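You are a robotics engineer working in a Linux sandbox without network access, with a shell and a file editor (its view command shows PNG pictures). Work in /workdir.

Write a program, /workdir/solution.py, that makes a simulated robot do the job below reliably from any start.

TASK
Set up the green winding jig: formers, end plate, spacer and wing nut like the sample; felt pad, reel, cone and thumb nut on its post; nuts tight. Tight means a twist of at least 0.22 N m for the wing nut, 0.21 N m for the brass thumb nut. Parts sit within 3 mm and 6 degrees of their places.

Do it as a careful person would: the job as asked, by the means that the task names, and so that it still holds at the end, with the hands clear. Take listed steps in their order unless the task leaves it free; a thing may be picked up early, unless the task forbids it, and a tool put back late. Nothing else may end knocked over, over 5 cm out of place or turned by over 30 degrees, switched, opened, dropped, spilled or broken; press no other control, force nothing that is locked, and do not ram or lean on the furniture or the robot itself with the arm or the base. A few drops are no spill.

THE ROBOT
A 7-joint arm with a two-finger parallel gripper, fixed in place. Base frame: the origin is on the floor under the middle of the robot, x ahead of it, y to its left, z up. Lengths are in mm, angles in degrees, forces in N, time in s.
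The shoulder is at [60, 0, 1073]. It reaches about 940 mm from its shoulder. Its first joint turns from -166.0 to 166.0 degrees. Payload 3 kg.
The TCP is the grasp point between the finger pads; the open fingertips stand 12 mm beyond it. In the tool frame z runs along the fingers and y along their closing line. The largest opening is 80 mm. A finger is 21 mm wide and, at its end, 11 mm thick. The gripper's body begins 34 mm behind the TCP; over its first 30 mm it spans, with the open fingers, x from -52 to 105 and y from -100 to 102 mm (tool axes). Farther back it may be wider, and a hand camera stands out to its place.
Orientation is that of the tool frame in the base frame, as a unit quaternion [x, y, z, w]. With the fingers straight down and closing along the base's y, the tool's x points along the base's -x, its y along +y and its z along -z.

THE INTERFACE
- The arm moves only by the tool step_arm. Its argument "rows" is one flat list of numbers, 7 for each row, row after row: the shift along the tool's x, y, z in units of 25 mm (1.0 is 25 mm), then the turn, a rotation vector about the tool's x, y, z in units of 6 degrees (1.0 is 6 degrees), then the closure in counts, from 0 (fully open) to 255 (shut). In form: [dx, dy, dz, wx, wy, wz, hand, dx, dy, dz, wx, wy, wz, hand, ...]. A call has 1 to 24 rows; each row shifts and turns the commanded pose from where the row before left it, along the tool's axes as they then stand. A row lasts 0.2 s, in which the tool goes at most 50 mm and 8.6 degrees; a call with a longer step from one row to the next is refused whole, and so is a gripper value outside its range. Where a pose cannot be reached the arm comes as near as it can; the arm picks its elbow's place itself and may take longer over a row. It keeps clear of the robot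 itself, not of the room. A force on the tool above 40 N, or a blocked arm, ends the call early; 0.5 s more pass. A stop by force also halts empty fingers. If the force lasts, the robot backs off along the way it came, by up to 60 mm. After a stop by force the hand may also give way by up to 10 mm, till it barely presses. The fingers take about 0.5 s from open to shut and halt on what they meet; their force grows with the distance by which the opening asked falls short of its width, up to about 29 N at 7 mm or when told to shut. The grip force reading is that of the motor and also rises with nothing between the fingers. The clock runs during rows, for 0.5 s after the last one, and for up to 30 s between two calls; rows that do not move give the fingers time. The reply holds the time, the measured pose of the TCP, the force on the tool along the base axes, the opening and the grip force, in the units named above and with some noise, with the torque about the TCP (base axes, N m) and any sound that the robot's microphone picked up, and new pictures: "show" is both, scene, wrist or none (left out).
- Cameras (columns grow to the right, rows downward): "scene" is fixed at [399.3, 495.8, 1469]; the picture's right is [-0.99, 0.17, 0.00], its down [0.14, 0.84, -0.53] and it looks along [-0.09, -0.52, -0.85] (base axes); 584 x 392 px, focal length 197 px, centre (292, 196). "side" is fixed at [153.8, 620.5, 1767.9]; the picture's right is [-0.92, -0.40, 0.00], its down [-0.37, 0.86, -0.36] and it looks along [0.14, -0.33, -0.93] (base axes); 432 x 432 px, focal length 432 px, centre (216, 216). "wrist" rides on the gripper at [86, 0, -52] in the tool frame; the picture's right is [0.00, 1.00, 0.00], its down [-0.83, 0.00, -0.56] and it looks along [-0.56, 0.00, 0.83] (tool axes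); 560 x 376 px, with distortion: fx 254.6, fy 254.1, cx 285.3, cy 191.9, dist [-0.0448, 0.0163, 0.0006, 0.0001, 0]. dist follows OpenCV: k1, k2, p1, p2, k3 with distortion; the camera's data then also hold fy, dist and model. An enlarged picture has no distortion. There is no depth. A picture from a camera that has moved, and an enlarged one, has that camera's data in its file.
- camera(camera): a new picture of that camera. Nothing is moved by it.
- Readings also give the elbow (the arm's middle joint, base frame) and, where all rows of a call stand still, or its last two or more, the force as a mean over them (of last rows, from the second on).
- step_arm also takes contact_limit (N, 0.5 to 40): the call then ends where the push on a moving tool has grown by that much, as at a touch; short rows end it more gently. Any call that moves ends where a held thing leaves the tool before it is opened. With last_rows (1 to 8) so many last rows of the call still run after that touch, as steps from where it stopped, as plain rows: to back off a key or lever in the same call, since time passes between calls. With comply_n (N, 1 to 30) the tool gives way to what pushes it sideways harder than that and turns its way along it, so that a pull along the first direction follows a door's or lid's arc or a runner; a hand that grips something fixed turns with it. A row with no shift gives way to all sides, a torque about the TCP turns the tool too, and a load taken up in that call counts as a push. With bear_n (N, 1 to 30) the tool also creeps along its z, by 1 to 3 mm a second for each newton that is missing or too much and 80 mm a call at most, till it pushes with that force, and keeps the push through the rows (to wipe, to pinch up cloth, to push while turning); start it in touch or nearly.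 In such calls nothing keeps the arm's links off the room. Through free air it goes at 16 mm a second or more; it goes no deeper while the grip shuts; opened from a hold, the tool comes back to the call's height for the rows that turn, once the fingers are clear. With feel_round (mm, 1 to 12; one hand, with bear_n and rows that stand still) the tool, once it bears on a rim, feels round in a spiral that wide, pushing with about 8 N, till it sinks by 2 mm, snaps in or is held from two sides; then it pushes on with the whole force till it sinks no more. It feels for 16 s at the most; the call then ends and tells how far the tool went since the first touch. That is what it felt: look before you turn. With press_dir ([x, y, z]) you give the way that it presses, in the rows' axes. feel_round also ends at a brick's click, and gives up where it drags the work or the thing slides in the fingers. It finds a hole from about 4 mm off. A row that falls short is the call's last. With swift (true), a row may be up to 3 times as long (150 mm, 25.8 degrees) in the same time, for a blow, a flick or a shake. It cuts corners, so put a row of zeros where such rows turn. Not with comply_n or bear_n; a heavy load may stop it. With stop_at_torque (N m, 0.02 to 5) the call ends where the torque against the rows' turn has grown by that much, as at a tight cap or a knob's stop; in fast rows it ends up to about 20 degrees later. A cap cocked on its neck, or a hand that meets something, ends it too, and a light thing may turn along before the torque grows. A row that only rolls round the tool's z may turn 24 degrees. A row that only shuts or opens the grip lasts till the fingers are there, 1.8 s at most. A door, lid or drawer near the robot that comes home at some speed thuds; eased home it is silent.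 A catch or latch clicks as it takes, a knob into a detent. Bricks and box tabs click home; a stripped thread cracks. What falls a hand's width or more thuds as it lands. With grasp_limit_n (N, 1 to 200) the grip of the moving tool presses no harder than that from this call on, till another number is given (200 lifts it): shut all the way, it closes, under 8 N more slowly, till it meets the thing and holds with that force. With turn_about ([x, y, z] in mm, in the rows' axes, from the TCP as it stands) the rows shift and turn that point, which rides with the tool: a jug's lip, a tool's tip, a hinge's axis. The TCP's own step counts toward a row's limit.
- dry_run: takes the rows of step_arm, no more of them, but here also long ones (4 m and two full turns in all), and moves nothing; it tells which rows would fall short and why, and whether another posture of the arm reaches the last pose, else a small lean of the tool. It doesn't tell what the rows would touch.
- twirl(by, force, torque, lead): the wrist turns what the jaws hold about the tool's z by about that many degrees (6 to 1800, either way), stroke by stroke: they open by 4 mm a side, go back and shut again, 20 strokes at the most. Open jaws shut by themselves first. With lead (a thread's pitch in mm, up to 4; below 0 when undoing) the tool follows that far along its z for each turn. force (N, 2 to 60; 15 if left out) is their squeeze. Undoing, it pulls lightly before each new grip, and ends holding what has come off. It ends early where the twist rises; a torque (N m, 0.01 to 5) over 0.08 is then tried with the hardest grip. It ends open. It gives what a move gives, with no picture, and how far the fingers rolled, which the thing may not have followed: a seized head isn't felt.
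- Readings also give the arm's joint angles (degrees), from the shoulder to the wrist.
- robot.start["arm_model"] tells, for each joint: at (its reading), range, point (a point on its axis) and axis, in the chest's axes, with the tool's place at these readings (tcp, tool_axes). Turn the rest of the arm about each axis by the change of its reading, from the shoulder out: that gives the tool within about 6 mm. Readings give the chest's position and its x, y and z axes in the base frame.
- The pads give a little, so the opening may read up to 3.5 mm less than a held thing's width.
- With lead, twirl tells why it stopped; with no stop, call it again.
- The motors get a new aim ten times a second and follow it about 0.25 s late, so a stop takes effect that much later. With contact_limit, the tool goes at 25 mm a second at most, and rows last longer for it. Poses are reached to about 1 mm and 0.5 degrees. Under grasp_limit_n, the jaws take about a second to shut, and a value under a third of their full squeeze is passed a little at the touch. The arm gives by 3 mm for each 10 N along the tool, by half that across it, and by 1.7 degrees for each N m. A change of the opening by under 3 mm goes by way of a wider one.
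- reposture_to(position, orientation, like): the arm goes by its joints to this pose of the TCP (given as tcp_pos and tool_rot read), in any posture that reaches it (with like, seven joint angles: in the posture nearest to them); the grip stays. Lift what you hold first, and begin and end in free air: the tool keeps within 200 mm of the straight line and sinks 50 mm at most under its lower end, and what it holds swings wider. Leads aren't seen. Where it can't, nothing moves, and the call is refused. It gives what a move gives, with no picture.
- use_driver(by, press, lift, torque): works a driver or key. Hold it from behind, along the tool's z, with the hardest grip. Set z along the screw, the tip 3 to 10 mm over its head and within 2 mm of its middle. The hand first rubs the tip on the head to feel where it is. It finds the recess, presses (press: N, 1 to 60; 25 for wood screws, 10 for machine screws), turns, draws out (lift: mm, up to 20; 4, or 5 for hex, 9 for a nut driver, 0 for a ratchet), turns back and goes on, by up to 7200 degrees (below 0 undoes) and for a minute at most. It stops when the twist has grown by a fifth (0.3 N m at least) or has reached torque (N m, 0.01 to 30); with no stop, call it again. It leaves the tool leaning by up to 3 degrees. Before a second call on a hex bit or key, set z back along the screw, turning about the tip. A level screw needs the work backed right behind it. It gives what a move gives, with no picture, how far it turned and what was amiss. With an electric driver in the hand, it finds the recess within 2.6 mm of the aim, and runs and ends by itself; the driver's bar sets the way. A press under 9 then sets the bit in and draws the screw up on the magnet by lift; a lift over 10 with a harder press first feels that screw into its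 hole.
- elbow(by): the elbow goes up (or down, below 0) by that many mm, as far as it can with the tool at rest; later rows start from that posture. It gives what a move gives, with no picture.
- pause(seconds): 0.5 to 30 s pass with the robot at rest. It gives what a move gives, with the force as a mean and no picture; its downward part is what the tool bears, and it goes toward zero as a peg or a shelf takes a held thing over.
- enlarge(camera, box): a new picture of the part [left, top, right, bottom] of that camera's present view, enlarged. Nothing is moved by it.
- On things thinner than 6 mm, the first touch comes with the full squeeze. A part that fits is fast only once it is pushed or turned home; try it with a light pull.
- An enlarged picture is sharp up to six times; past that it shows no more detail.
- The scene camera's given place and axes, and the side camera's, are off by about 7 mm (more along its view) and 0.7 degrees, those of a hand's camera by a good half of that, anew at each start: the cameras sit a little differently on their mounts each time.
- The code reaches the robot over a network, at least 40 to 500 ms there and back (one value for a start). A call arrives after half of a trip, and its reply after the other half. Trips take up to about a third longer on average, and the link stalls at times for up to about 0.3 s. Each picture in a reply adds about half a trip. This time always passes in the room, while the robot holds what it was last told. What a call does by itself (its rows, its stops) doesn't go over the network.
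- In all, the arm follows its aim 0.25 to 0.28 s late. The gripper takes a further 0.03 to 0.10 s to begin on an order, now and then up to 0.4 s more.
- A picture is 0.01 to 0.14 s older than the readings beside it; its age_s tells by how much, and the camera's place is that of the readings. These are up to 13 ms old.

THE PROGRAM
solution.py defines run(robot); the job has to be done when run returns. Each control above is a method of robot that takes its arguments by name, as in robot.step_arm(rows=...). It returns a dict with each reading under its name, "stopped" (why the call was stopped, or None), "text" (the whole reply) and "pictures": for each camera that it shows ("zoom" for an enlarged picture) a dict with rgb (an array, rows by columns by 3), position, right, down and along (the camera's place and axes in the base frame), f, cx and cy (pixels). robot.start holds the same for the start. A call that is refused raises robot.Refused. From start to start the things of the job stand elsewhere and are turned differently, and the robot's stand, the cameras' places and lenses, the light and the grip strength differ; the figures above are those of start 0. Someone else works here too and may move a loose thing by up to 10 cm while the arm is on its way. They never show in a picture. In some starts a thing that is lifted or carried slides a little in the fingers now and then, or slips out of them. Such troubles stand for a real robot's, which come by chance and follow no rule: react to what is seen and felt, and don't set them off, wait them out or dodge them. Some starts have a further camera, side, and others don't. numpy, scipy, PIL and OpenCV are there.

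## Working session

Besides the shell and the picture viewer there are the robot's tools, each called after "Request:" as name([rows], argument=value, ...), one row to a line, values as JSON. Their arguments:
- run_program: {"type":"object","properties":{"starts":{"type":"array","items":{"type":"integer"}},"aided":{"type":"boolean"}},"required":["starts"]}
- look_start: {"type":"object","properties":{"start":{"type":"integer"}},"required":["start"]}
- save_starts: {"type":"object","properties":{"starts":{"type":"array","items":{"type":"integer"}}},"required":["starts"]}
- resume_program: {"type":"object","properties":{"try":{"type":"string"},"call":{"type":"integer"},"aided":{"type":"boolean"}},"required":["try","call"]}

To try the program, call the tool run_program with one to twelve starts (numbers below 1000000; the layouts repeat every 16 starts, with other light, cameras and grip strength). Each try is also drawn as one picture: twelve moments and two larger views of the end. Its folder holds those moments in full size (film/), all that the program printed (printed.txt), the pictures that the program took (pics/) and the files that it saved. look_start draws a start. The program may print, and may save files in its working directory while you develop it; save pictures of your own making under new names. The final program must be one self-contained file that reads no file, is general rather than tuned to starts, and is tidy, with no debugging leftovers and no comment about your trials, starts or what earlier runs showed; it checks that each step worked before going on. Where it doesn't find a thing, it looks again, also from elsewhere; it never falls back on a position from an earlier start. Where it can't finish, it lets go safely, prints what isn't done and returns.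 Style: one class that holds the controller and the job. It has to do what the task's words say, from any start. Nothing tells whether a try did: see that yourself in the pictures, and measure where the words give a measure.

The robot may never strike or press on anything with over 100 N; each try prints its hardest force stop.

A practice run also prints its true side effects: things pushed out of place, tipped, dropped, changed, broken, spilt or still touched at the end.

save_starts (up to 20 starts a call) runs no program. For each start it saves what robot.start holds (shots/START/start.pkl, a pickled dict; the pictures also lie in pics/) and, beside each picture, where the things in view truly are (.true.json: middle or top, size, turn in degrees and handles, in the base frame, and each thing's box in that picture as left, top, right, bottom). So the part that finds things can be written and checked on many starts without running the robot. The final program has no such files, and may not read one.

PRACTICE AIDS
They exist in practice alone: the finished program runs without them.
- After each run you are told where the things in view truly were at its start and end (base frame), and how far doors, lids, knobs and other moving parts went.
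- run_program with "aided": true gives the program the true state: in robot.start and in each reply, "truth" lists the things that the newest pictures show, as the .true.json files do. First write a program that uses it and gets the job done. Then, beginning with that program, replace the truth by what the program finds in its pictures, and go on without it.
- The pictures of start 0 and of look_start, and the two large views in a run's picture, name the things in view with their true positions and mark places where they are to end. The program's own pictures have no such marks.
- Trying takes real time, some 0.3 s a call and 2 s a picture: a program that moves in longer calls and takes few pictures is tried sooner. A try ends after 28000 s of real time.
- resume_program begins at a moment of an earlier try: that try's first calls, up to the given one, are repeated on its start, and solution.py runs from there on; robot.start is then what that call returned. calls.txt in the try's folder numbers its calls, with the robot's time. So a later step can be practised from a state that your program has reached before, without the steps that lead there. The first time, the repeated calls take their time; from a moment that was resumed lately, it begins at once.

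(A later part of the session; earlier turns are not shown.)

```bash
        return aslant < 9 and not deep

    def finished_things(self, without):
        """The things as they stand now, and the parts as they will sit once mounted."""
        return self.things(without) + [(part.shape, self.seat_of(part)) for part in self.parts]

    def free_spots(self, part):
        """Places on the bench where the part can be put down and taken again, the best first."""
        heights = self.relief(self.finished_things(part)) + (self.worktop == 0)
        room, headroom = (self.grid.cell * cv2.distanceTransform((heights <= limit).astype(np.uint8), cv2.DIST_L2, 3)
                          for limit in (0, 40))
        rows, columns = np.indices(heights.shape)
        own = moved(inv(self.jig) @ self.grid.matrix, np.dstack([columns, rows, 0 * rows]))[::4, ::4]
        spots, room, headroom = moved(self.jig, own), room[::4, ::4], headroom[::4, ::4]
        score = (np.minimum(room - part.shape.radius, 45) + np.minimum(headroom, 140) / 2
                 - np.maximum(np.abs(norm((spots - SHOULDER)[..., :2], axis=2) - 560) - 140, 0) / 2
                 - norm((spots - place_of(self.tool))[..., :2], axis=2) / 20)
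        score[(room < part.shape.radius + 10) | (own[..., 1] > 30) | (own[..., 0] < -550)] = -np.inf
        peaks = np.argwhere((score == ndimage.maximum_filter(score, 9)) & np.isfinite(score))
        return spots[tuple(peaks[np.argsort(-score[tuple(peaks.T)])[:8]].T)]

E
cat > src/e_handle.py <<'E'
    # ------------------------------------------------------------ handling parts

    def pick_up(self, part):
        """Take the part from where it lies, after a last look at it; tell if it is in the hand."""
        if part.frame is None and not self.find(part):
            return False
        hills = self.hills(self.relief(self.things(part)))
        grasp = self.plan_grasp(part, hills)
        if not grasp:
            return False
        part.failed_grasps.append(grasp.tool)
        hover = self.hover_over(hills, grasp.tool, grasp.opening)
        if not self.swing(hover):
            return False
        self.set_jaws(grasp.opening)
        if self.follow([hover]):
            return False
        middle = moved(part.frame, part.shape.middle)
        views, screens = [self.picture(middle, part.shape.radius + 12)], self.things(part, near=middle)
        seen = fit(part.shape, sweep(part.shape, views, [part.frame], 6, cell=.8, screens=screens)[0], views,
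                   LEVEL if part.period else SLIDING, screens=screens)
        if seen.support < .5:
            self.lose(part, middle)
            return False
        target, part.frame = seen.frame @ inv(part.frame) @ grasp.tool, seen.frame
        if not self.settle(raised(target, hover[2, 3] - grasp.tool[2, 3])) or self.lower(target) > 2.5:
            return False
        self.set_jaws(0)
        if not part.width - 5 < self.opening < grasp.span + 3:
            self.set_jaws(grasp.opening)
            self.lose(part, middle)
            return False
        part.failed_grasps.pop()
        self.held = Record(part=part, hold=grasp.hold, width=self.opening)
        part.frame = None
        return True

    def still_holds(self):
        """Whether the held part is still between the fingers; if not, it is looked for next under the hand."""
        if self.opening < self.held.part.width - 6 or 'left the tool' in (self.reply['stopped'] or ''):
            self.lose(self.held.part, place_of(self.tool))
            self.held = None
            self.rise()
        return self.held is not None

    def carry(self, target, hills):
        """Take the held part to above the target, clear of everything on the way; tell if it got there."""
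        start, shift = self.tool, place_of(target) - place_of(self.tool)
        turn = (wrapped(bearing_of(place_of(target) - SHOULDER) - bearing_of(place_of(start) - SHOULDER))
                + self.joints[6] - self.posture(target)[6])
        turn += wrapped(yaw_of(target) - yaw_of(start) - turn)
        rest = rotation_of(inv(spin(turn * Z) @ start) @ target)
        shares = np.linspace(0, 1, int(max(norm(shift) / 30, (abs(turn) + norm(rest)) / 7.5)) + 2)
        path = [pose(place_of(start) + share * shift, share * turn * Z) @ spin(rotation_of(start)) @ spin(share * rest)
                for share in shares]
        points = np.vstack([BODY_SKIN, finger_skin(round(self.opening)),
                            moved(self.held.hold, self.held.part.shape.points)])
        needed = [tool[2, 3] + self.shortfall(hills, moved(tool, points))[-1] for tool in path]
        heights = np.maximum.accumulate([max(needed[0], start[2, 3] + 15, self.bench + 65), *needed[1:], 0])[1:]
        stopped = self.follow([raised(tool, height - tool[2, 3]) for tool, height in zip(path, heights)], pace=40)
        return self.still_holds() and not stopped

    def measure_hold(self):
        """Measure the held part's pose in the hand; tell if it shows there."""
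        part, upright = self.held.part, spin(180 * X)
        frame = upright @ self.held.hold
        view = self.picture(moved(self.tool @ self.held.hold, part.shape.middle), part.shape.radius + 10)
        view.frame = upright @ inv(self.tool) @ view.frame
        pivot, fits = pose(moved(frame, part.grip * Z)), []
        for pitches, freedom in (([0], (5, 5, 5, .001, .001, .001)), (range(-48, 49, 6), (5, 5, 5, .5, 20, .5))):
            guesses = [pivot @ spin(pitch * Y) @ inv(pivot) @ frame for pitch in pitches]
            guesses = sweep(part.shape, [view], guesses, 9, np.arange(-9, 5.), cell=.6, keep=3)
            fits.append(best_fit(part.shape, guesses + [frame], [view], freedom))
        best = fits[1] if fits[1].support > fits[0].support + .08 else fits[0]
        if best.support > .45:
            self.held.hold = upright @ best.frame
        return best.support > .45

    def let_go(self):
        self.set_jaws(self.held.width + 14)
        self.held = None

    def set_down(self):
        """Put the held part down, as upright as the hand can, on a free spot; then see how it lies."""
        part, hold = self.held.part, self.held.hold
        hills = self.hills(self.relief(self.things()))
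        lean = np.clip(lean_of(inv(hold)), *LEAN_LIMITS)
        points = np.vstack([moved(hold, part.shape.corners), finger_skin(round(self.opening))])
        for spot in self.free_spots(part):
            options = []
            for turn in range(-180, 180, 20):
                tool = pointing_down((0, 0, 0), yaw_of(self.tool) + turn, lean)
                middle, lowest = moved(tool @ hold, part.shape.middle), moved(tool, points)[:, 2].min()
                tool = pose(spot - (*middle[:2], lowest - .5)) @ tool
                options.append((self.crowding(hills, tool, self.opening + 14) + abs(turn) / 180, tool))
            tool = next((tool for cost, tool in sorted(options, key=lambda option: option[0])
                         if cost < 8 and self.reaches(tool)), None)
            if tool is not None:
                break
        else:
            tool, spot = self.tool, np.append(place_of(self.tool)[:2], self.bench)
            tool = raised(tool, self.bench - moved(tool, points)[:, 2].min())
        if self.carry(tool, hills):
            self.follow([self.hover_over(hills, tool, self.opening)])
        if self.held and self.still_holds():
            self.lower(raised(tool, self.bench - moved(tool, points)[:, 2].min() + .5))
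            self.let_go()
            self.lose(part, spot)
            self.examine(part, spot)

    def yaw_for_pin(self, part, hills):
        """The held part's yaw on the jig that leaves the hand most room at its seat; or None."""
        options = []
        for yaw in (90, 270) if part.period and not part.stroke else range(0, 360, 10):
            tool = self.deepest(part, yaw)
            joints = self.posture(tool)
            if joints is not None:
                options.append((self.crowding(hills, tool, self.opening + 14) + abs(joints[6] - self.joints[6]) / 300,
                                yaw))
        return min(options)[1] if options else None

    def deepest(self, part, yaw):
        """The tool's pose with the held part on its seat, or with the palm just over the pin's tip."""
        tool = self.seat_of(part, yaw) @ inv(self.held.hold)
        return raised(tool, max(0, self.bench + part.pin.tip - PALM + 2 - tool[2, 3]))

    def put_on_pin(self):
        """Carry the held part to its pin and slide it down, or start it on the thread; tell if it is on."""
        part = self.held.part
        heights = self.relief(self.things())
        hills = self.hills(heights)
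        axis = np.round(cells(self.grid, place_of(self.seat_of(part)))).astype(int)
        beside = self.hills(cv2.circle(heights.copy(), axis.tolist(), int(45 / self.grid.cell), 0, cv2.FILLED))
        yaw = self.first_yaw(part) - yaw_of(self.jig) - yaw_of(inv(self.held.hold)) if part.stroke else (
            self.yaw_for_pin(part, beside))
        if yaw is None:
            return False
        at_tip = raised(self.seat_of(part, yaw), part.pin.tip - part.seat)
        if not self.carry(at_tip @ inv(self.held.hold), hills):
            return False
        for _ in range(3):
            if not (self.measure_hold() and self.is_mountable(part, self.held.hold)):
                return False
            above = raised(at_tip, 5) @ inv(self.held.hold)
            if self.settle(above, .35) and self.slide_on(part, self.deepest(part, yaw), above):
                return True
            if self.still_holds():
                self.follow([raised(self.tool, above[2, 3] + 15 - self.tool[2, 3])], pace=15)
            if not self.still_holds_after(part):
                return False
        return False

    def still_holds_after(self, part):
        return self.held is not None and self.still_holds()

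    def slide_on(self, part, target, above):
        """Go down the pin to the target, feeling for the way where the part catches; tell if it got there."""
        if part.stroke:
            target = raised(above, -5 - NUT_ENTRY)
        left = self.lower(target)
        for _ in range(4):
            if left < (1.5 if part.stroke else 3.5) or not self.still_holds():
                break
            self.send([self.row()] * 4, bear_n=6 if part.stroke else 8, feel_round=2 if part.stroke else 3)
            left, before = self.tool[2, 3] - target[2, 3], left
            if left > before - 1:
                break
        return self.held is not None and left < (1.5 if part.stroke else 3.5)

    def is_seated(self, part, tolerance):
        """Look at the part on its pin from two sides; tell if it sits at the height of its seat."""
        seat = self.seat_of(part)
        stations = [(turn, 20) for turn in self.clear_turns(part)]
        views = self.view_round(moved(seat, part.shape.middle), part.shape.radius + 12, stations, 2)
        if not views:
            return False
        screens = self.things(part, near=place_of(seat))
        yaws = range(0, 180, 10) if part.stroke and part.period else [90]
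        guesses = sweep(part.shape, views, [self.seat_of(part, yaw) for yaw in yaws], 3, np.arange(-4, 16.),
                        cell=.8, screens=screens, keep=2)
        found = best_fit(part.shape, guesses, views, (3, 3, 10, .001, .001, 5 if part.period else .001), screens)
        part.frame = found.frame
        return found.support > .45 and abs(found.frame[2, 3] - seat[2, 3]) < tolerance

    def clear_turns(self, part):
        return (-90, 0, -45, 180, 90)

    def install(self, part):
        """Get the part onto its pin, starting over where a step fails; tell if it sits there."""
        for _ in range(10):
            if self.pick_up(part):
                if self.is_mountable(part, self.held.hold) and self.put_on_pin():
                    if part.stroke:
                        self.run_down(part)
                    self.let_go()
                    part.mounted = self.is_seated(part, 4)
                    if part.mounted:
                        return True
                    self.lose(part, place_of(self.seat_of(part)))
                elif self.held:
                    self.set_down()
            elif part.frame is None and not self.find(part):
                break
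        return False

    # ------------------------------------------------------------ the nuts

    def first_yaw(self, nut):
        """The tool's yaw at the start of a stroke: clear of the spindle, and with room for the wrist to turn."""
        if nut.pin is POST:
            return yaw_of(self.jig) + 180 + nut.stroke / 2
        return bearing_of(place_of(self.seat_of(nut)) - SHOULDER) + 180 + 160

    def roll(self, degrees, pace=22.5, **options):
        """Turn the hand about its own axis; above 0 tightens."""
        count = int(np.ceil(abs(degrees) / pace))
        return self.send([self.row(turn=degrees / count * Z)] * count, **options)

    def grip_again(self, nut, yaw, height):
        """Let go of the nut, turn back to yaw and take it again at this height of the TCP."""
        self.set_jaws(2 * nut.shape.radius + 8)
        self.roll(-((yaw - yaw_of(self.tool) + 45) % 360 - 45))
        self.settle(pointing_down((*place_of(self.seat_of(nut))[:2], height), yaw), .6)
        self.set_jaws(0)

    def turn_on(self, nut, strokes, height):
        """Turn the gripped nut on by strokes, from this height of the TCP; give the height, and if it has seated."""
        yaw = yaw_of(self.tool)
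        for stroke in range(strokes):
            if stroke:
                self.grip_again(nut, yaw, height)
            if self.roll(nut.stroke, stop_at_torque=.15):
                return height, True
            height -= THREAD_PITCH * nut.stroke / 360
        return height, False

    def run_down(self, nut):
        """Screw the held nut, which rests in the thread's start, down till it is close above its seat."""
        yaw = yaw_of(self.tool)
        bottom = (self.tool @ self.held.hold)[2, 3]
        self.roll(nut.stroke, bear_n=3)
        bottom -= THREAD_PITCH * nut.stroke / 360
        height = bottom + nut.tip_height + FINGERTIP
        strokes = int((bottom - self.seat_of(nut)[2, 3] - 1.5) / THREAD_PITCH * 360 / nut.stroke)
        self.grip_again(nut, yaw, height)
        self.turn_on(nut, strokes, height)

    def tighten(self, nut):
        """Screw the mounted nut home and twist it tight; tell if the twist was felt."""
        yaw = self.first_yaw(nut)
        if nut.period:
            yaw += (yaw_of(nut.frame) - yaw + 160) % 180 - 160
        height = nut.frame[2, 3] + nut.tip_height + FINGERTIP
        grip = pointing_down((*place_of(self.seat_of(nut))[:2], height), yaw)
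        if not self.swing(grip):
            return False
        self.set_jaws(2 * nut.shape.radius + 8)
        if not (self.settle(raised(grip, 30)) and self.lower(grip) < 2.5):
            return False
        self.set_jaws(0)
        height, seated = self.turn_on(nut, 14, height)
        twists = [0]
        if seated:
            if not nut.period:
                self.grip_again(nut, yaw, height)
            while len(twists) < 22 and twists[-1] < 1.55 * nut.twist:
                self.roll(5)
                twists.append(self.reply['torque'][2])
        self.set_jaws(2 * nut.shape.radius + 8)
        self.rise()
        return max(twists) > 1.3 * nut.twist

    # ------------------------------------------------------------ the job

    def clear_the_way(self):
        """First move the parts that lean or lie on others, or that the growing stacks would hem in."""
        known = [part for part in self.parts[1:] if part.frame is not None]
        for part in sorted(known, key=lambda part: -moved(part.frame, part.shape.middle)[2]):
            awkward = tilt_of(part.frame) > 1 or part.frame[2, 3] > self.bench + 3
            if not awkward and norm((place_of(part.frame) - place_of(self.jig))[:2]) < 230:
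                now, later = (self.plan_grasp(part, self.hills(self.relief(things)))
                              for things in (self.things(part), self.finished_things(part)))
                awkward = now and (not later or later.cost > now.cost + 2)
            if awkward and any(self.pick_up(part) for _ in range(3)):
                self.set_down()

    def work(self):
        """Do the job as far as it goes; give what isn't done."""
        views = self.find_jig()
        if not views:
            return ['everything: the jig was not found']
        self.map_bench(views)
        self.clear_the_way()
        for stack in self.stacks:
            all(self.install(part) for part in stack)
        nuts = [stack[-1] for stack in self.stacks]
        loose = [nut for nut in nuts if not (nut.mounted and any(self.tighten(nut) for _ in range(1)))]
        return ([f'mounting the {part.name}' for part in self.parts if not part.mounted]
                + [f'tightening the {nut.name}' for nut in loose])

    def run(self):
        left = self.work()
        self.rise()
        print('Not done: ' + '; '.join(left) if left else 'The jig is set up and both nuts are tight.')


def run(robot):
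    JigSetup(robot).run()
E
python3 - <<'E'
s=open('/workdir/src/b_pictures.py').read()
s=s.replace("""LEVEL = (30, 30, .01, .001, .001, 30)
FREE = (10, 10, 10, 30, 30, 30)
""","""FIXED = (.001,) * 6
SLIDING = (30, 30, .001, .001, .001, .001)
LEVEL = (30, 30, .001, .001, .001, 30)
FREE = (10, 10, 10, 30, 30, 30)
""")
open('/workdir/src/b_pictures.py','w').write(s)
s=open('/workdir/src/a_geometry.py').read()
s=s.replace("THREAD_PITCH = 1.25\n","THREAD_PITCH, NUT_ENTRY = 1.25, 4.5\n")
open('/workdir/src/a_geometry.py','w').write(s)
s=open('/workdir/src/z_dev.py').read()
s=s.replace("min(angle(o[:3, 2], Z), angle(o[:3, 2], -Z)) if o[2, 2] < -.5 else angle(o[:3, 2], Z)","180 - tilt_of(o) if o[2, 2] < -.7 else tilt_of(o)")
s=s.replace("_QUIET = 'read forward posture row send follow settle swing set_jaws picture sighting rough_jig_poses __init__'.split()","_QUIET = 'read forward posture overhead reaches row send follow settle rise swing set_jaws picture corrected sight rough_jig_poses __init__ things is_vacant seat_of relief hills shortfall crowding hover_over grasps finished_things deepest still_holds still_holds_after roll clear_turns let_go'.split()")
s=s.replace("fit = _result(fit); sweep = _result(sweep); spot_jig = _result(spot_jig)","fit = _result(fit); sweep = _result(sweep); spot_jig = _result(spot_jig); solve_mount = _result(solve_mount); has_colour = _result(has_colour)")
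s=s.replace("mount=self.mount)); return v","mount=self.mount, white=self.white)); return v")
s=s.replace("rgb=np.clip(o.rgb + .5, 0, 255).astype(np.uint8), lens=o.lens","rgb=np.clip((o.tone / 16) ** 2 - 8, 0, 255).astype(np.uint8) if 0 else np.clip(o.rgb * _white[0] + .5, 0, 255).astype(np.uint8), lens=o.lens")
s=s.replace("_picture = JigSetup.picture; _count = [0]","_picture = JigSetup.picture; _count = [0]; _white = [1]")
s=s.replace("_count[0] += 1; v.n = _count[0]","_count[0] += 1; v.n = _count[0]; _white[0] = self.white")
s=s.replace("np.clip((o.tone / 16) ** 2 - 8, 0, 255).astype(np.uint8) if 0 else ","")
s=s.replace("def run(robot):\n    job = JigSetup(_Spy(robot))","""def _state(job): return {k: v for k, v in vars(job).items() if k not in ('robot', 'reply')}
_install = JigSetup.install
def _inst(self, part):
    _pickle.dump(_state(self), open('state_%s_%d.pkl' % (part.name.replace(' ', '_'), self.robot.n), 'wb'))
    return _install(self, part)
JigSetup.install = _inst
def run(robot):
    job = JigSetup(_Spy(robot))""")
open('/workdir/src/z_dev.py','w').write(s)
E
cat > build.sh <<'E'
#!/bin/sh
cd /workdir
cat src/[a-e]_*.py > final.py
if [ "$1" = final ]; then cp final.py solution.py; else cat final.py src/z_dev.py $1 > solution.py; fi
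python3 -m py_compile solution.py && wc -l final.py
E
chmod +x build.sh; ./build.sh; sed -i 's/angle(o\[:3,2\],Z)/tilt_of(o)/; s#/workdir/src/\[ab\]\*.py#/workdir/src/[ab]_*.py#' off.py; python3 -m pyflakes final.py 2>&1 | head
```

```text
1294 final.py
python3.13: No module named pyflakes
```

```bash
cd /workdir && cat build.sh && wc -l src/*.py && cat src/a_geometry.py
```

```text
#!/bin/sh
cd /workdir
cat src/[a-e]_*.py > final.py
if [ "$1" = final ]; then cp final.py solution.py; else cat final.py src/z_dev.py $1 > solution.py; fi
python3 -m py_compile solution.py && wc -l final.py
  275 src/a_geometry.py
  313 src/b_pictures.py
  177 src/c_arm.py
  221 src/d_find.py
  308 src/e_handle.py
   72 src/z_dev.py
 1366 total
"""Set up the green winding jig.

The hand camera finds the jig and the parts by fitting solid models to the edges in its pictures.
Lengths are in mm, angles in degrees, forces in N and twists in N m; poses are 4 x 4 matrices.
"""
from functools import lru_cache
from itertools import product
from types import SimpleNamespace as Record

import cv2
import numpy as np
from numpy.linalg import inv, norm
from scipy import fft, ndimage, optimize
from scipy.spatial.transform import Rotation

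X, Y, Z = np.eye(3)


# ---------------------------------------------------------------- poses

def pose(position=(0, 0, 0), rotation=(0, 0, 0)):
    """The pose with this position and rotation vector."""
    matrix = np.eye(4)
    matrix[:3, :3] = cv2.Rodrigues(np.radians(np.asarray(rotation, float)))[0]
    matrix[:3, 3] = position
    return matrix


def spin(rotation):
    return pose(rotation=rotation)


def place_of(frame):
    return frame[:3, 3]


def rotation_of(frame):
    return np.degrees(Rotation.from_matrix(frame[:3, :3]).as_rotvec())


def bearing_of(vector):
    return np.degrees(np.arctan2(vector[1], vector[0]))


def yaw_of(frame):
    return bearing_of(frame[:3, 0])


def tilt_of(frame):
    return np.degrees(np.arccos(np.clip(frame[2, 2], -1, 1)))


def lean_of(tool):
    """How far a tool that points down is turned about its closing line; above 0 its camera is raised."""
    return np.degrees(np.arctan2(tool[2, 0], -tool[2, 2]))


def raised(frame, height):
    return pose(height * Z) @ frame


def moved(frame, points):
    return np.asarray(points, float) @ frame[:3, :3].T + frame[:3, 3]


def unit(vectors):
    return vectors / (norm(vectors, axis=-1, keepdims=True) + 1e-12)


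def wrapped(degrees, period=360):
    return (degrees + period / 2) % period - period / 2


def pointing_down(position, yaw, lean=0):
    """The tool's pose with the fingers down and the camera toward yaw."""
    return pose(position, yaw * Z) @ spin(180 * X) @ spin(lean * Y)


# ---------------------------------------------------------------- models

def oval(radius, z, half_length=None):
    """A level circle, or an oval with straight sides along x."""
    t = (np.arange(32) + .5) * np.pi / 16
    stretch = 0 if half_length is None else half_length - radius
    x, y = radius / np.cos(np.pi / 32) * np.array([np.cos(t), np.sin(t)])
    return np.column_stack([x + stretch * np.sign(x), y, 0 * t + z])


def oblong(x0, x1, y0, y1, z):
    return np.array([[x0, y0, z], [x1, y0, z], [x1, y1, z], [x0, y1, z]], float)


def disc(radius, z0, z1, half_length=None, x=0, y=0):
    return tuple(oval(radius, z, half_length) + (x, y, 0) for z in (z0, z1))


def block(x0, x1, y0, y1, z0, z1):
    return oblong(x0, x1, y0, y1, z0), oblong(x0, x1, y0, y1, z1)


def model(solids, mouths=(), spacing=2.):
    """Edge samples and face planes of convex solids, each given by two rings of corners.

    A mouth is the rim of a hole, with the normal of the face that it lies in.
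    """
    edges, planes = [], []
    for low, high in solids:
        middle = (low.mean(0) + high.mean(0)) / 2
        cap = unit(np.cross(low[1] - low[0], low[2] - low[1]))
        cap *= np.sign(cap @ (high[0] - low[0]))
        sides = unit(np.cross(np.roll(low, -1, 0) - low, high - low))
        sides *= np.sign(((low - middle) * sides).sum(1))[:, None]
        normals = np.vstack([sides, -cap, cap])
        planes.append((normals, (normals * np.vstack([low, low[0], high[0]])).sum(1)))
        for i in range(len(low)):
            edges += [(low[i - 1], low[i], sides[i - 1], -cap), (high[i - 1], high[i], sides[i - 1], cap),
                      (low[i], high[i], sides[i - 1], sides[i])]
    edges += [(rim[i - 1], rim[i], normal, normal) for rim, normal in mouths for i in range(len(rim))]
    samples = []
    for start, end, left, right in edges:
        count = int(np.ceil(norm(end - start) / spacing))
        sharp = left is right or left @ right < .85
        samples += [[*start + (end - start) * (i + .5) / count, *(end - start) / count, *left, *right, sharp]
                    for i in range(count)]
    samples = np.array(samples)
    corners = np.vstack([np.vstack(solid) for solid in solids])
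    middle = (corners.min(0) + corners.max(0)) / 2
    return Record(points=samples[:, :3], steps=samples[:, 3:6], left=samples[:, 6:9], right=samples[:, 9:12],
                  sharp=samples[:, 12] > 0, solids=solids, planes=planes, corners=corners, middle=middle,
                  radius=norm(corners - middle, axis=1).max())


def hidden(shape, points, eye, slack=.25):
    """Which points the shape hides from the eye (all in the shape's frame)."""
    behind = np.zeros(len(points), bool)
    for normals, offsets in shape.planes:
        depth = offsets - slack - points @ normals.T
        rate = (eye - points) @ normals.T
        crossing = depth / np.where(np.abs(rate) < 1e-9, 1e-9, rate)
        enters = np.where(rate <= -1e-9, crossing, 0).max(1)
        leaves = np.where(rate > -1e-9, crossing, 1).min(1)
        behind |= np.maximum(enters, 0) < np.minimum(leaves, 1)
    return behind


def outline(shape, frame, eye, screens=()):
    """The edge samples of a shape that show from the eye; screens are (shape, pose) in front of it."""
    own_eye = moved(inv(frame), eye)
    sight = own_eye - shape.points
    left, right = (sight * shape.left).sum(1) > 0, (sight * shape.right).sum(1) > 0
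    shown = np.flatnonzero(np.where(shape.sharp, left | right, left != right))
    shown = shown[~hidden(shape, shape.points[shown], own_eye)]
    for screen, screen_frame in screens:
        into = inv(screen_frame)
        shown = shown[~hidden(screen, moved(into @ frame, shape.points[shown]), moved(into, eye))]
    return shape.points[shown], shape.steps[shown]


def skin(solids, spacing):
    """Points all over the faces of six-sided solids."""
    points = []
    for low, high in solids:
        edges = low[1] - low[0], low[3] - low[0], high[0] - low[0]
        shares = np.array(list(product(*[np.linspace(0, 1, int(norm(edge) / spacing) + 2) for edge in edges])))
        u, v, w = shares[(shares % 1 == 0).any(1)].T[..., None]
        a, b, c, d = low[:, None] + w * (high - low)[:, None]
        points.append((1 - v) * (a + u * (b - a)) + v * (d + u * (c - d)))
    return np.vstack(points)


def fingers(opening):
    """The solids of the fingers, in the tool frame."""
    def section(side, inner, outer, z):
        return oblong(-10.5, 10.5, side * (opening / 2 + inner), side * (opening / 2 + outer), z)
    links = [((0, 12, -4), (0, 11, 12)), ((6, 26, -22), (5, 14, -4)), ((6, 27, -34), (6, 26, -22))]
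    return [(section(side, *back), section(side, *front)) for side in (-1, 1) for back, front in links]


@lru_cache
def finger_skin(opening):
    return skin(fingers(opening), 3.5)


def make_part(name, solids, hole, colour, width, grip, **more):
    """A part stands on z = 0; the pads take it across its width at the height grip.

    face is the height of the top round its hole, period the turn after which it looks the same (0 if round),
    sink how far it dips into the part below, tip_height the lowest that the fingertips may reach beside it,
    turns and slides the ways to take it, and stroke and twist, for a nut, how far and how hard to turn it.
    """
    traits = dict(face=solids[-1][1][0, 2], period=0, reversible=False, sink=0, tip_height=1.5,
                  turns=range(0, 360, 15), slides=(0, -6, 6), stroke=0, twist=0)
    part = Record(name=name, colour=colour, width=width, grip=grip, frame=None, last_place=None, mounted=False,
                  failed_grasps=[], **{**traits, **more})
    part.shape = model(solids, [(hole + part.face * Z, Z), (hole, -Z)], spacing=2.5 if width > 30 else 1.5)
    return part


def make_stacks():
    """The parts for the spindle, as on the sample, and those for the post, each from the bottom up."""
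    slot = oblong(-8.35, 8.35, -4.35, 4.35, 0)
    oblong_grips = dict(period=180, slides=(0, -14, 14),
                        turns=[side + skew for side in (0, 180) for skew in range(-24, 25, 12)])
    wing = np.array([[5.3, 0, 8.5], [13.5, 0, 17.5], [17.6, 0, 16.3], [18.4, 0, 11], [11.5, 0, 3.5], [8, 0, 2.5]])
    wings = [(wing * [side, 1, 1] - 1.7 * Y, wing * [side, 1, 1] + 1.7 * Y) for side in (-1, 1)]
    sizes = {'largest': (38, 58), 'large': (34, 53), 'small': (30, 48), 'smallest': (26, 43)}
    spindle = [
        *[make_part(f'{size} former', [disc(radius, 0, 2, length), disc(radius - 10, 2, 15, length - 10)], slot,
                    'wood', 2 * radius - 20, 9.5, tip_height=4, **oblong_grips)
          for size, (radius, length) in sizes.items()],
        make_part('end plate', [disc(23, 0, 10, 40)], slot, 'brown', 46, 5, reversible=True, **oblong_grips),
        make_part('spacer', [disc(11, 0, 16)], oval(5.2, 0), 'grey', 22, 8, reversible=True, tip_height=3),
        make_part('wing nut', [*wings, disc(7.9, 0, 8.5)], oval(4.7, 0), 'grey', 16, 6, period=180,
                  turns=range(0, 360, 90), stroke=180, twist=.22)]
    post = [
        make_part('felt pad', [disc(22, 0, 8)], oval(4.5, 0), 'red', 44, 4, reversible=True),
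        make_part('reel', [disc(27, 0, 2.5), disc(23.7, 2.5, 41.5), disc(27, 41.5, 44)], oval(6.9, 0), 'grey', 54, 42,
                  reversible=True),
        make_part('cone', [(oval(5.25, 0), oval(6.75, 6)), disc(14, 6, 16)], oval(4.9, 0), 'black', 28, 11,
                  sink=6, tip_height=7),
        make_part('thumb nut', [disc(8.5, 0, 5), disc(14.6, 5, 14.3)], oval(4.9, 0), 'brass', 30, 10,
                  tip_height=5.5, stroke=132, twist=.21)]
    for pin, stack in ((SPINDLE, spindle), (POST, post)):
        height = pin.seat
        for part in stack:
            part.pin, part.seat = pin, height - part.sink
            height = part.seat + part.face
    return spindle, post


def attitudes(part, tilts):
    """The ways that the part may lie with these tilts, as poses that put its middle on the origin."""
    return [spin(azimuth * Z) @ spin(tilt * Y) @ spin(turn * Z) @ pose(-part.shape.middle)
            for tilt in tilts if tilt <= 90 or not part.reversible
            for azimuth in np.linspace(0, 360, max(1, round(20 * np.sin(np.radians(tilt)))), endpoint=False)
            for turn in range(0, part.period or 1, 30 if tilt % 180 else 10)]


def squared(part, frame):
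    """The pose made level if it nearly is, with the choices that the part's symmetry leaves made one way."""
    attitude = frame @ spin(180 * X) if part.reversible and frame[2, 2] < 0 else frame
    axis, tilt = attitude[:3, 2], tilt_of(attitude)
    if np.radians(tilt) * part.shape.radius < 2.3:
        attitude = spin(yaw_of(frame) * Z)
    elif not part.period:
        attitude = spin(bearing_of(axis) * Z) @ spin(tilt * Y)
    return pose(moved(frame, part.shape.middle), rotation_of(attitude)) @ pose(-part.shape.middle)


SPINDLE = Record(x=49.5, seat=52, tip=150)
POST = Record(x=-70.5, seat=20, tip=94.5)
JIG = model([block(-106.6, 106.6, -54.4, 54.4, 0, 12), block(-15, 25, -15, 15, 12, 36),
             disc(28, 12, 44.5, x=SPINDLE.x), disc(35.7, 44.5, SPINDLE.seat, x=SPINDLE.x),
             block(SPINDLE.x - 3.75, SPINDLE.x + 3.75, -7.8, 7.8, SPINDLE.seat, 120.3),
             disc(3.8, 120.3, SPINDLE.tip, x=SPINDLE.x),
             disc(23.8, 12, POST.seat, x=POST.x), disc(3.9, POST.seat, POST.tip, x=POST.x),
             *[disc(5.2, 12, 14, x=x, y=y) for x in (-97.4, 97.4) for y in (-44.9, 44.9)]], spacing=4)
THREAD_PITCH, NUT_ENTRY = 1.25, 4.5
USUAL_BENCH = 760
COLOURS = {  # the ranges of brightness, red over green and blue over green, where the bench has 1
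    'wood': ((.35, 2), (1.1, 1.45), (.52, .82)), 'brown': ((.15, 1), (1.28, 2.1), (.66, 1.02)),
    'red': ((.15, 1), (2, 6), (.6, 1.3)), 'brass': ((.12, 2), (.95, 1.45), (.1, .66)),
    'black': ((0, .52), (.84, 1.16), (.84, 1.16)), 'grey': ((.2, 3), (.88, 1.14), (.86, 1.14))}

SHOULDER = np.array([60., 0, 1073])
CAMERA = pose((86, 0, -52), -34.2 * Y) @ spin(90 * Z)
FINGERTIP, PALM = 12, 34
BODY_SKIN = skin([(oblong(-32, 32, -102, 102, -100), oblong(-25, 25, -102, 102, -PALM)),
                  block(-52, -30, -17, 17, -90, -44), block(30, 106, -18, 18, -100, -46),
                  block(-52, 52, -52, 52, -150, -100)], 5.5)
LEAN_LIMITS = (-33, 40)
TRAVEL_HEIGHT = 245
MARGINS = np.array([0, 1.5, 3, 6, 12, 24])
```

```bash
cd /workdir && cat src/b_pictures.py
```

```text
# ---------------------------------------------------------------- pictures

def make_view(picture):
    """A picture free of distortion, with its camera's matrix and pose."""
    lens = np.array([[picture['f'], 0, picture['cx'] - .5],
                     [0, picture.get('fy') or picture['f'], picture['cy'] - .5], [0, 0, 1]])
    rgb = np.ascontiguousarray(picture['rgb'])
    if picture.get('dist') is not None:
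        maps = cv2.initUndistortRectifyMap(lens, np.array(picture['dist'], float), None, lens, rgb.shape[1::-1],
                                           cv2.CV_32FC1)
        rgb = cv2.remap(rgb, *maps, cv2.INTER_CUBIC, borderMode=cv2.BORDER_REPLICATE)
    axes = Rotation.from_matrix(np.column_stack([picture['right'], picture['down'], picture['along']]))
    frame = pose(picture['position'], np.degrees(axes.as_rotvec()))
    rgb = rgb.astype(np.float32)
    return Record(rgb=rgb, tone=cv2.GaussianBlur(16 * np.sqrt(rgb + 8), (0, 0), .7), lens=lens, frame=frame,
                  clear=np.ones(rgb.shape[:2], np.float32))


def pixels(lens, camera, points):
    rays = moved(inv(camera), points) @ lens.T
    return rays[..., :2] / np.maximum(rays[..., 2:], 1)


def sample(image, spots):
    spots = np.asarray(spots, np.float32)
    return cv2.remap(image, spots.reshape(len(spots), -1, 2), None, cv2.INTER_LINEAR).reshape(
        spots.shape[:-1] + image.shape[2:])


def make_grid(frame, size, cell):
    """A level grid of (columns, rows) cells centred on the frame; matrix takes a cell to the base frame."""
    corner = pose((-(size[0] // 2) * cell, -(size[1] // 2) * cell, 0))
    return Record(matrix=frame @ corner @ np.diag([cell, cell, 1, 1]), size=tuple(size), cell=cell)


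def cells(grid, points):
    return moved(inv(grid.matrix), points)[..., :2]


def rectify(view, image, grid, height=0):
    """One of the view's images laid onto the grid's plane, raised by height; 0 where it doesn't show."""
    homography = view.lens @ (inv(view.frame) @ grid.matrix @ pose(height * Z))[:3, [0, 1, 3]]
    flat = cv2.warpPerspective(image, homography, grid.size, flags=cv2.INTER_LINEAR | cv2.WARP_INVERSE_MAP)
    across, down, depth = homography[2]
    flat[across * np.arange(grid.size[0]) <= -depth - down * np.arange(grid.size[1])[:, None]] = 0
    return flat


def edge_field(view, grid, height=0):
    """Edges on the grid as complex numbers with twice the gradient's angle, and where the view shows the grid."""
    shrink = grid.cell * view.lens[0, 0] / norm(place_of(view.frame) - moved(grid.matrix, (*np.divide(grid.size, 2), 0)))
    tone = cv2.GaussianBlur(view.tone, (0, 0), .5 * shrink) if shrink > 1.5 else view.tone
    flat = rectify(view, tone, grid, height)
    shown = cv2.erode(rectify(view, view.clear, grid, height), np.ones((3, 3))) > .99
    across, down = cv2.Sobel(flat, -1, 1, 0, scale=.125), cv2.Sobel(flat, -1, 0, 1, scale=.125)
    ones = np.ones(3, np.float32)
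    field = (across ** 2 - down ** 2) @ ones + 2j * ((across * down) @ ones)
    return shown * field / (np.abs(field) + 25), shown


def edge_stamp(grid, points, steps):
    """The edge field that these samples (in cells) would make."""
    stamp = np.zeros(grid.size[::-1], np.complex64)
    along = steps @ [1, 1j]
    values = -along ** 2 / (np.abs(along) + 1e-9)
    low = np.floor(points).astype(int)
    for corner in product((0, 1), repeat=2):
        share = np.prod(1 - np.abs(points - low - corner), axis=1)
        np.add.at(stamp, tuple(((low + corner) % grid.size).T[::-1]), share * values)
    return stamp


def sweep(shape, views, guesses, reach, rises=(0,), cell=1., screens=(), keep=1):
    """Slide each guessed pose by up to reach, and up by each of rises; give those that meet the most edges."""
    centre = np.mean([moved(guess, shape.middle) for guess in guesses], axis=0)
    size = fft.next_fast_len(int(2 * (1.4 * shape.radius + 1.5 * reach) / cell))
    grid = make_grid(pose(centre), (size, size), cell)
    eyes = [place_of(view.frame) for view in views]
    waves = 2j * np.pi * fft.fftfreq(size)
    spectra = []
    for view, eye in zip(views, eyes):
        drifts = np.outer(rises, (centre - eye)[:2] / (eye - centre)[2]) / cell
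        phases = np.exp(waves * drifts[:, 0, None, None] + waves[:, None] * drifts[:, 1, None, None])
        spectra.append((fft.fft2(edge_field(view, grid)[0]) * phases).astype(np.complex64))
    slides = np.arange(-int(reach / cell), int(reach / cell) + 1)
    found = []
    for guess in guesses:
        total = 0
        for eye, spectrum in zip(eyes, spectra):
            points, steps = outline(shape, guess, eye, screens)
            rays = moved(guess, [points, points + steps]) - eye
            starts, ends = cells(grid, eye + rays * (centre - eye)[2] / rays[..., 2:])
            stamp = edge_stamp(grid, starts, ends - starts)
            total = total + spectrum * np.conj(fft.fft2(stamp))
        scores = fft.ifft2(total).real[:, slides[:, None], slides]
        rise, row, column = np.unravel_index(scores.argmax(), scores.shape)
        found.append((scores.max(), pose((slides[column] * cell, slides[row] * cell, rises[rise])) @ guess))
    return [frame for _, frame in sorted(found, key=lambda entry: -entry[0])[:keep]]


def match_edges(shape, frame, view, span, screens):
    """For the edge samples in sight, the nearest edge in the picture within span across them."""
    points, steps = outline(shape, frame, place_of(view.frame), screens)
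    spots = pixels(view.lens, view.frame, moved(frame, points))
    if len(points):
        shown = sample(view.clear, spots) > .99
        points, steps, spots = points[shown], steps[shown], spots[shown]
    if not len(points):
        return None
    scale = view.lens[0, 0] / norm(moved(frame, shape.middle) - place_of(view.frame))
    along = pixels(view.lens, view.frame, moved(frame, points + steps)) - spots
    lengths, along = norm(along, axis=1) / scale, unit(along)
    across = along[:, ::-1] * [1, -1]
    reach, stride = max(span * scale, 2), max(scale / 8, .5)
    offsets = stride * np.arange(-int(reach / stride) - 2, int(reach / stride) + 3)
    lines = spots[:, None] + offsets[:, None] * across[:, None]
    profile = sum(sample(view.tone, lines + 3 * stride * k * along[:, None]) for k in (-1, 0, 1)) / 3
    slope = norm(profile[:, 2:] - profile[:, :-2], axis=2)
    before, here, after = slope[:, :-2], slope[:, 1:-1], slope[:, 2:]
    merit = ((here > before) & (here >= after)) * np.sqrt(here) * np.exp(-(offsets[2:-2] / reach) ** 2)
    best = np.arange(len(points)), merit.argmax(1)
    bend = np.minimum(before[best] - 2 * here[best] + after[best], -1e-6)
    offset = offsets[2:-2][best[1]] + stride * np.clip((before[best] - after[best]) / (2 * bend), -1, 1)
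    strength = (merit[best] > 0) * np.clip((here[best] - 1.5) / 4, 0, 1)
    return Record(view=view, points=points, targets=spots + offset[:, None] * across, across=across / scale,
                  misses=offset / scale, lengths=lengths, strength=strength, blur=max(.4, .9 / scale))


FIXED = (.001,) * 6
SLIDING = (30, 30, .001, .001, .001, .001)
LEVEL = (30, 30, .001, .001, .001, 30)
FREE = (10, 10, 10, 30, 30, 30)


def fit(shape, frame, views, freedom, spans=(2.5, 1.5, .8, .8), screens=()):
    """Fit a pose to the edges in the views; freedom is its room to shift along the axes and to turn about them.

    support is the share of the outline that lies on edges, evidence the length of it less a part of the rest.
    """
    centre, stiffness, change = moved(frame, shape.middle), np.array(freedom, float) ** -2, np.zeros(6)

    def changed(values):
        return pose(centre + values[:3], values[3:]) @ pose(-centre) @ frame

    def misses(values):
        return np.concatenate([((pixels(m.view.lens, m.view.frame, moved(changed(values), m.points)) - m.targets)
                                * m.across).sum(1) for m in matches])

    for span in spans:
        matches = [m for m in (match_edges(shape, changed(change), view, span, screens) for view in views) if m]
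        if not matches:
            return Record(frame=frame, support=0., evidence=0.)
        trust = np.concatenate([m.lengths * m.strength / m.blur ** 2 for m in matches])
        blur = np.concatenate([np.full(len(m.points), m.blur) for m in matches])
        now, step = misses(change), np.zeros(6)
        slopes = np.column_stack([(misses(change + .01 * nudge) - now) / .01 for nudge in np.eye(6)])
        for _ in range(4):
            weights = trust / (1 + ((now + slopes @ step) / np.maximum(span / 3, blur / 2)) ** 2)
            step = -np.linalg.solve(slopes.T * weights @ slopes + np.diag(stiffness),
                                    slopes.T * weights @ now + stiffness * change)
        change = change + step
    lengths = np.concatenate([m.lengths for m in matches])
    agreement = np.concatenate([m.strength for m in matches]) * np.exp(-(misses(change) / blur) ** 2 / 2)
    return Record(frame=changed(change), support=lengths @ agreement / lengths.sum(),
                  evidence=lengths @ (agreement - .35) / len(views))


def best_fit(shape, guesses, views, freedom, screens=()):
    return max((fit(shape, guess, views, freedom, screens=screens) for guess in guesses), key=lambda f: f.evidence)


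def solve_mount(jig, views):
    """The jig's pose and the camera's offset from its given mount that best explain all views; or None."""
    marks, sightings = JIG.points[::10], []
    for view in views:
        shown = sample(view.clear, pixels(view.lens, view.frame, moved(jig, marks))) > .99
        if shown.mean() > .5:
            own = fit(JIG, sweep(JIG, [view], [jig], 26, cell=2)[0], [view], (20, 20, 20, 3, 3, 3), (5, 3, 2, 1))
            if own.support > .45:
                sightings.append((view, marks[shown], pixels(view.lens, view.frame, moved(own.frame, marks[shown]))))

    def unpack(values):
        return jig @ pose(values[:3], values[3] * Z), pose(values[4:7], values[7:])

    def misses(values):
        frame, mount = unpack(values)
        return np.concatenate([values[4:] / [4, 4, 8, .6, .6, .6], *[
            (pixels(view.lens, view.frame @ mount, moved(frame, points)) - spots).ravel() * 300 / view.lens[0, 0]
            for view, points, spots in sightings]])

    solution = optimize.least_squares(misses, np.zeros(10), loss='soft_l1')
    return unpack(solution.x) if len(sightings) > 4 and np.median(np.abs(solution.fun)) < 1 else None


def spot_jig(view):
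    """The rough pose, up to half a turn, of a green patch of the jig's size within the arm's reach; or None."""
    grid = make_grid(pose((SHOULDER[0], 0, USUAL_BENCH + 12)), (640, 640), 3)
    red, green, blue = np.moveaxis(rectify(view, view.rgb / np.median(view.rgb, (0, 1)) ** .5, grid), 2, 0)
    mask = (green > 1.2 * red + .1) & (green > 1.08 * blue + .1)
    mask = cv2.morphologyEx(cv2.morphologyEx(mask.astype(np.uint8), cv2.MORPH_OPEN, np.ones((3, 3))),
                            cv2.MORPH_CLOSE, np.ones((9, 9)))
    best, least = None, 110
    for contour in cv2.findContours(mask, cv2.RETR_EXTERNAL, cv2.CHAIN_APPROX_SIMPLE)[0]:
        centre, sides, yaw = cv2.minAreaRect(contour)
        misfit = norm(np.sort(sides) * grid.cell - (109, 213))
        position = moved(grid.matrix, (*centre, -12))
        if misfit < least and 250 < norm((position - SHOULDER)[:2]) < 880:
            best, least = pose(position, (yaw + 90 * (sides[0] < sides[1])) * Z), misfit
    return best


def recognise_jig(view):
    """The jig's pose from one view of the hand camera; or None."""
    rough = spot_jig(view)
    if rough is None:
        return None
    guesses = [rough @ spin((half + turn) * Z) for half in (0, 180) for turn in range(-6, 7, 2)]
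    found = fit(JIG, sweep(JIG, [view], guesses, 30, cell=2)[0], [view], (30, 30, 30, 3, 3, 30), (5, 3, 2))
    return pose(place_of(found.frame), yaw_of(found.frame) * Z) if found.support > .5 else None


def bench_colour(views, grid):
    shades = np.vstack([rectify(view, view.rgb, grid)[rectify(view, view.clear, grid) > .99][::17] for view in views])
    return np.median(shades[shades.sum(1) > np.median(shades.sum(1))], axis=0)


def coloured(rgb, colour):
    """Which of these colours, given as shares of the bench's, are the named one."""
    red, green, blue = np.moveaxis(rgb + .01, -1, 0)
    tones = (red + green + blue) / 3, red / green, blue / green
    return np.all([(low < tone) & (tone < high) for tone, (low, high) in zip(tones, COLOURS[colour])], axis=0)


def has_colour(part, frame, views):
    """Whether the part, lying so, shows its colour in the views."""
    marks = moved(frame, np.vstack([oval(.35 * part.width, z) for z in (part.face - 1, part.face - 3)]))
    return max(coloured(sample(view.rgb, pixels(view.lens, view.frame, marks)), part.colour).mean()
               for view in views) > .45


def mosaic(views, grid, height):
    """The views' edges and colours, blended on the grid's plane raised by height."""
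    edges, rgb, weights = 0, 0, .02
    rows, columns = np.indices(grid.size[::-1], np.float32)
    for view in views:
        field, shown = edge_field(view, grid, height)
        column, row = map(float, cells(grid, place_of(view.frame)))
        weight = shown / (1 + (((columns - column) ** 2 + (rows - row) ** 2) * (grid.cell / 180) ** 2) ** 2)
        edges, weights = edges + weight * field, weights + weight
        rgb = rgb + weight[..., None] * rectify(view, view.rgb, grid, height)
    return Record(grid=grid, edges=edges / weights, rgb=rgb / weights[..., None])


def likely_places(part, plan):
    """Level poses where a mosaic looks most like the part: in its outline, its colour and as a patch of its size."""
    grid, spectrum = plan.grid, fft.fft2(plan.edges)
    turns, outlines = range(0, part.period or 1, 10), []
    for turn in turns:
        points, steps = outline(part.shape, spin(turn * Z), 1e4 * Z)
        top = points[:, 2] > part.face - 4
        points, steps = (moved(spin(turn * Z), samples[top])[:, :2] / grid.cell for samples in (points, steps))
        stamp = edge_stamp(grid, points, steps)
        outlines.append(fft.ifft2(spectrum * np.conj(fft.fft2(stamp))).real / norm(steps, axis=1).sum())
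    size = max(part.width, part.shape.radius) / grid.cell

    def blurred(layer, share):
        return cv2.GaussianBlur(layer.astype(np.float32), (0, 0), share * size)

    tint = coloured(plan.rgb, part.colour)
    if part.colour == 'grey':
        straight = np.hypot(blurred(plan.edges.real, .75), blurred(plan.edges.imag, .75))
        patch = blurred(np.abs(plan.edges), .3) - blurred(np.abs(plan.edges), 1) - straight
    else:
        patch = blurred(tint, .3) - blurred(tint, 1)
    score = (np.max(outlines, axis=0) + patch) * (.3 + blurred(tint, .3))
    peaks = np.argwhere((score == ndimage.maximum_filter(score, int(1.5 * size))) & (score > .1))
    return [pose(moved(grid.matrix, (column, row, 0)),
                 (yaw_of(grid.matrix) + turns[np.argmax([layer[row, column] for layer in outlines])]) * Z)
            for row, column in peaks[np.argsort(-score[tuple(peaks.T)])[:25]]]


def cover(image, spots, value):
    """Fill the convex hull of the spots."""
    return cv2.fillConvexPoly(image, cv2.convexHull(np.round(16 * spots).astype(np.int32)), value, shift=4)


def carve(views, grid, things):
    """The heights of whatever else than the known things hides the bench in the views, and where the bench is."""
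    levels = np.arange(0, 220, 6)
    seen, free = np.zeros((2, len(levels), *grid.size[::-1]), np.uint8)
    for view in views:
        unknown = np.ones(view.clear.shape, np.uint8)
        for shape, frame in things:
            for solid in shape.solids:
                cover(unknown, pixels(view.lens, view.frame, moved(frame, np.vstack(solid))), 0)
        gap = cv2.distanceTransform(unknown, cv2.DIST_L2, 3)
        rgb = cv2.GaussianBlur(view.rgb, (0, 0), 1) + .02
        brightness = rgb.mean(2)
        neutral = np.ptp(rgb, axis=2) < .11 * brightness
        plain = (gap < 3) | neutral & ((gap < 10) | (brightness > .62 * np.percentile(brightness[neutral], 75)))
        verdict = view.clear * (1 + cv2.morphologyEx(plain.astype(np.uint8), cv2.MORPH_CLOSE, np.ones((3, 3))))
        for level, height in enumerate(levels):
            layer = rectify(view, verdict, grid, height)
            seen[level] += layer > .99
            free[level] += layer > 1.99
    bare = cv2.morphologyEx((free[0] > .8 * seen[0]).astype(np.uint8), cv2.MORPH_OPEN, np.ones((7, 7)))
    left, top, width, depth = cv2.boundingRect(
        max(cv2.findContours(bare, cv2.RETR_EXTERNAL, cv2.CHAIN_APPROX_SIMPLE)[0], key=cv2.contourArea))
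    bench = cv2.rectangle(0 * bare, (left + 2, top + 2), (left + width - 3, top + depth - 3), 1, cv2.FILLED)
    filled = np.logical_and.accumulate((free < 2) & (free <= .3 * seen)).sum(0).astype(np.float32)
    return cv2.morphologyEx(bench * filled * levels[1].item(), cv2.MORPH_OPEN, np.ones((2, 2))), bench
```

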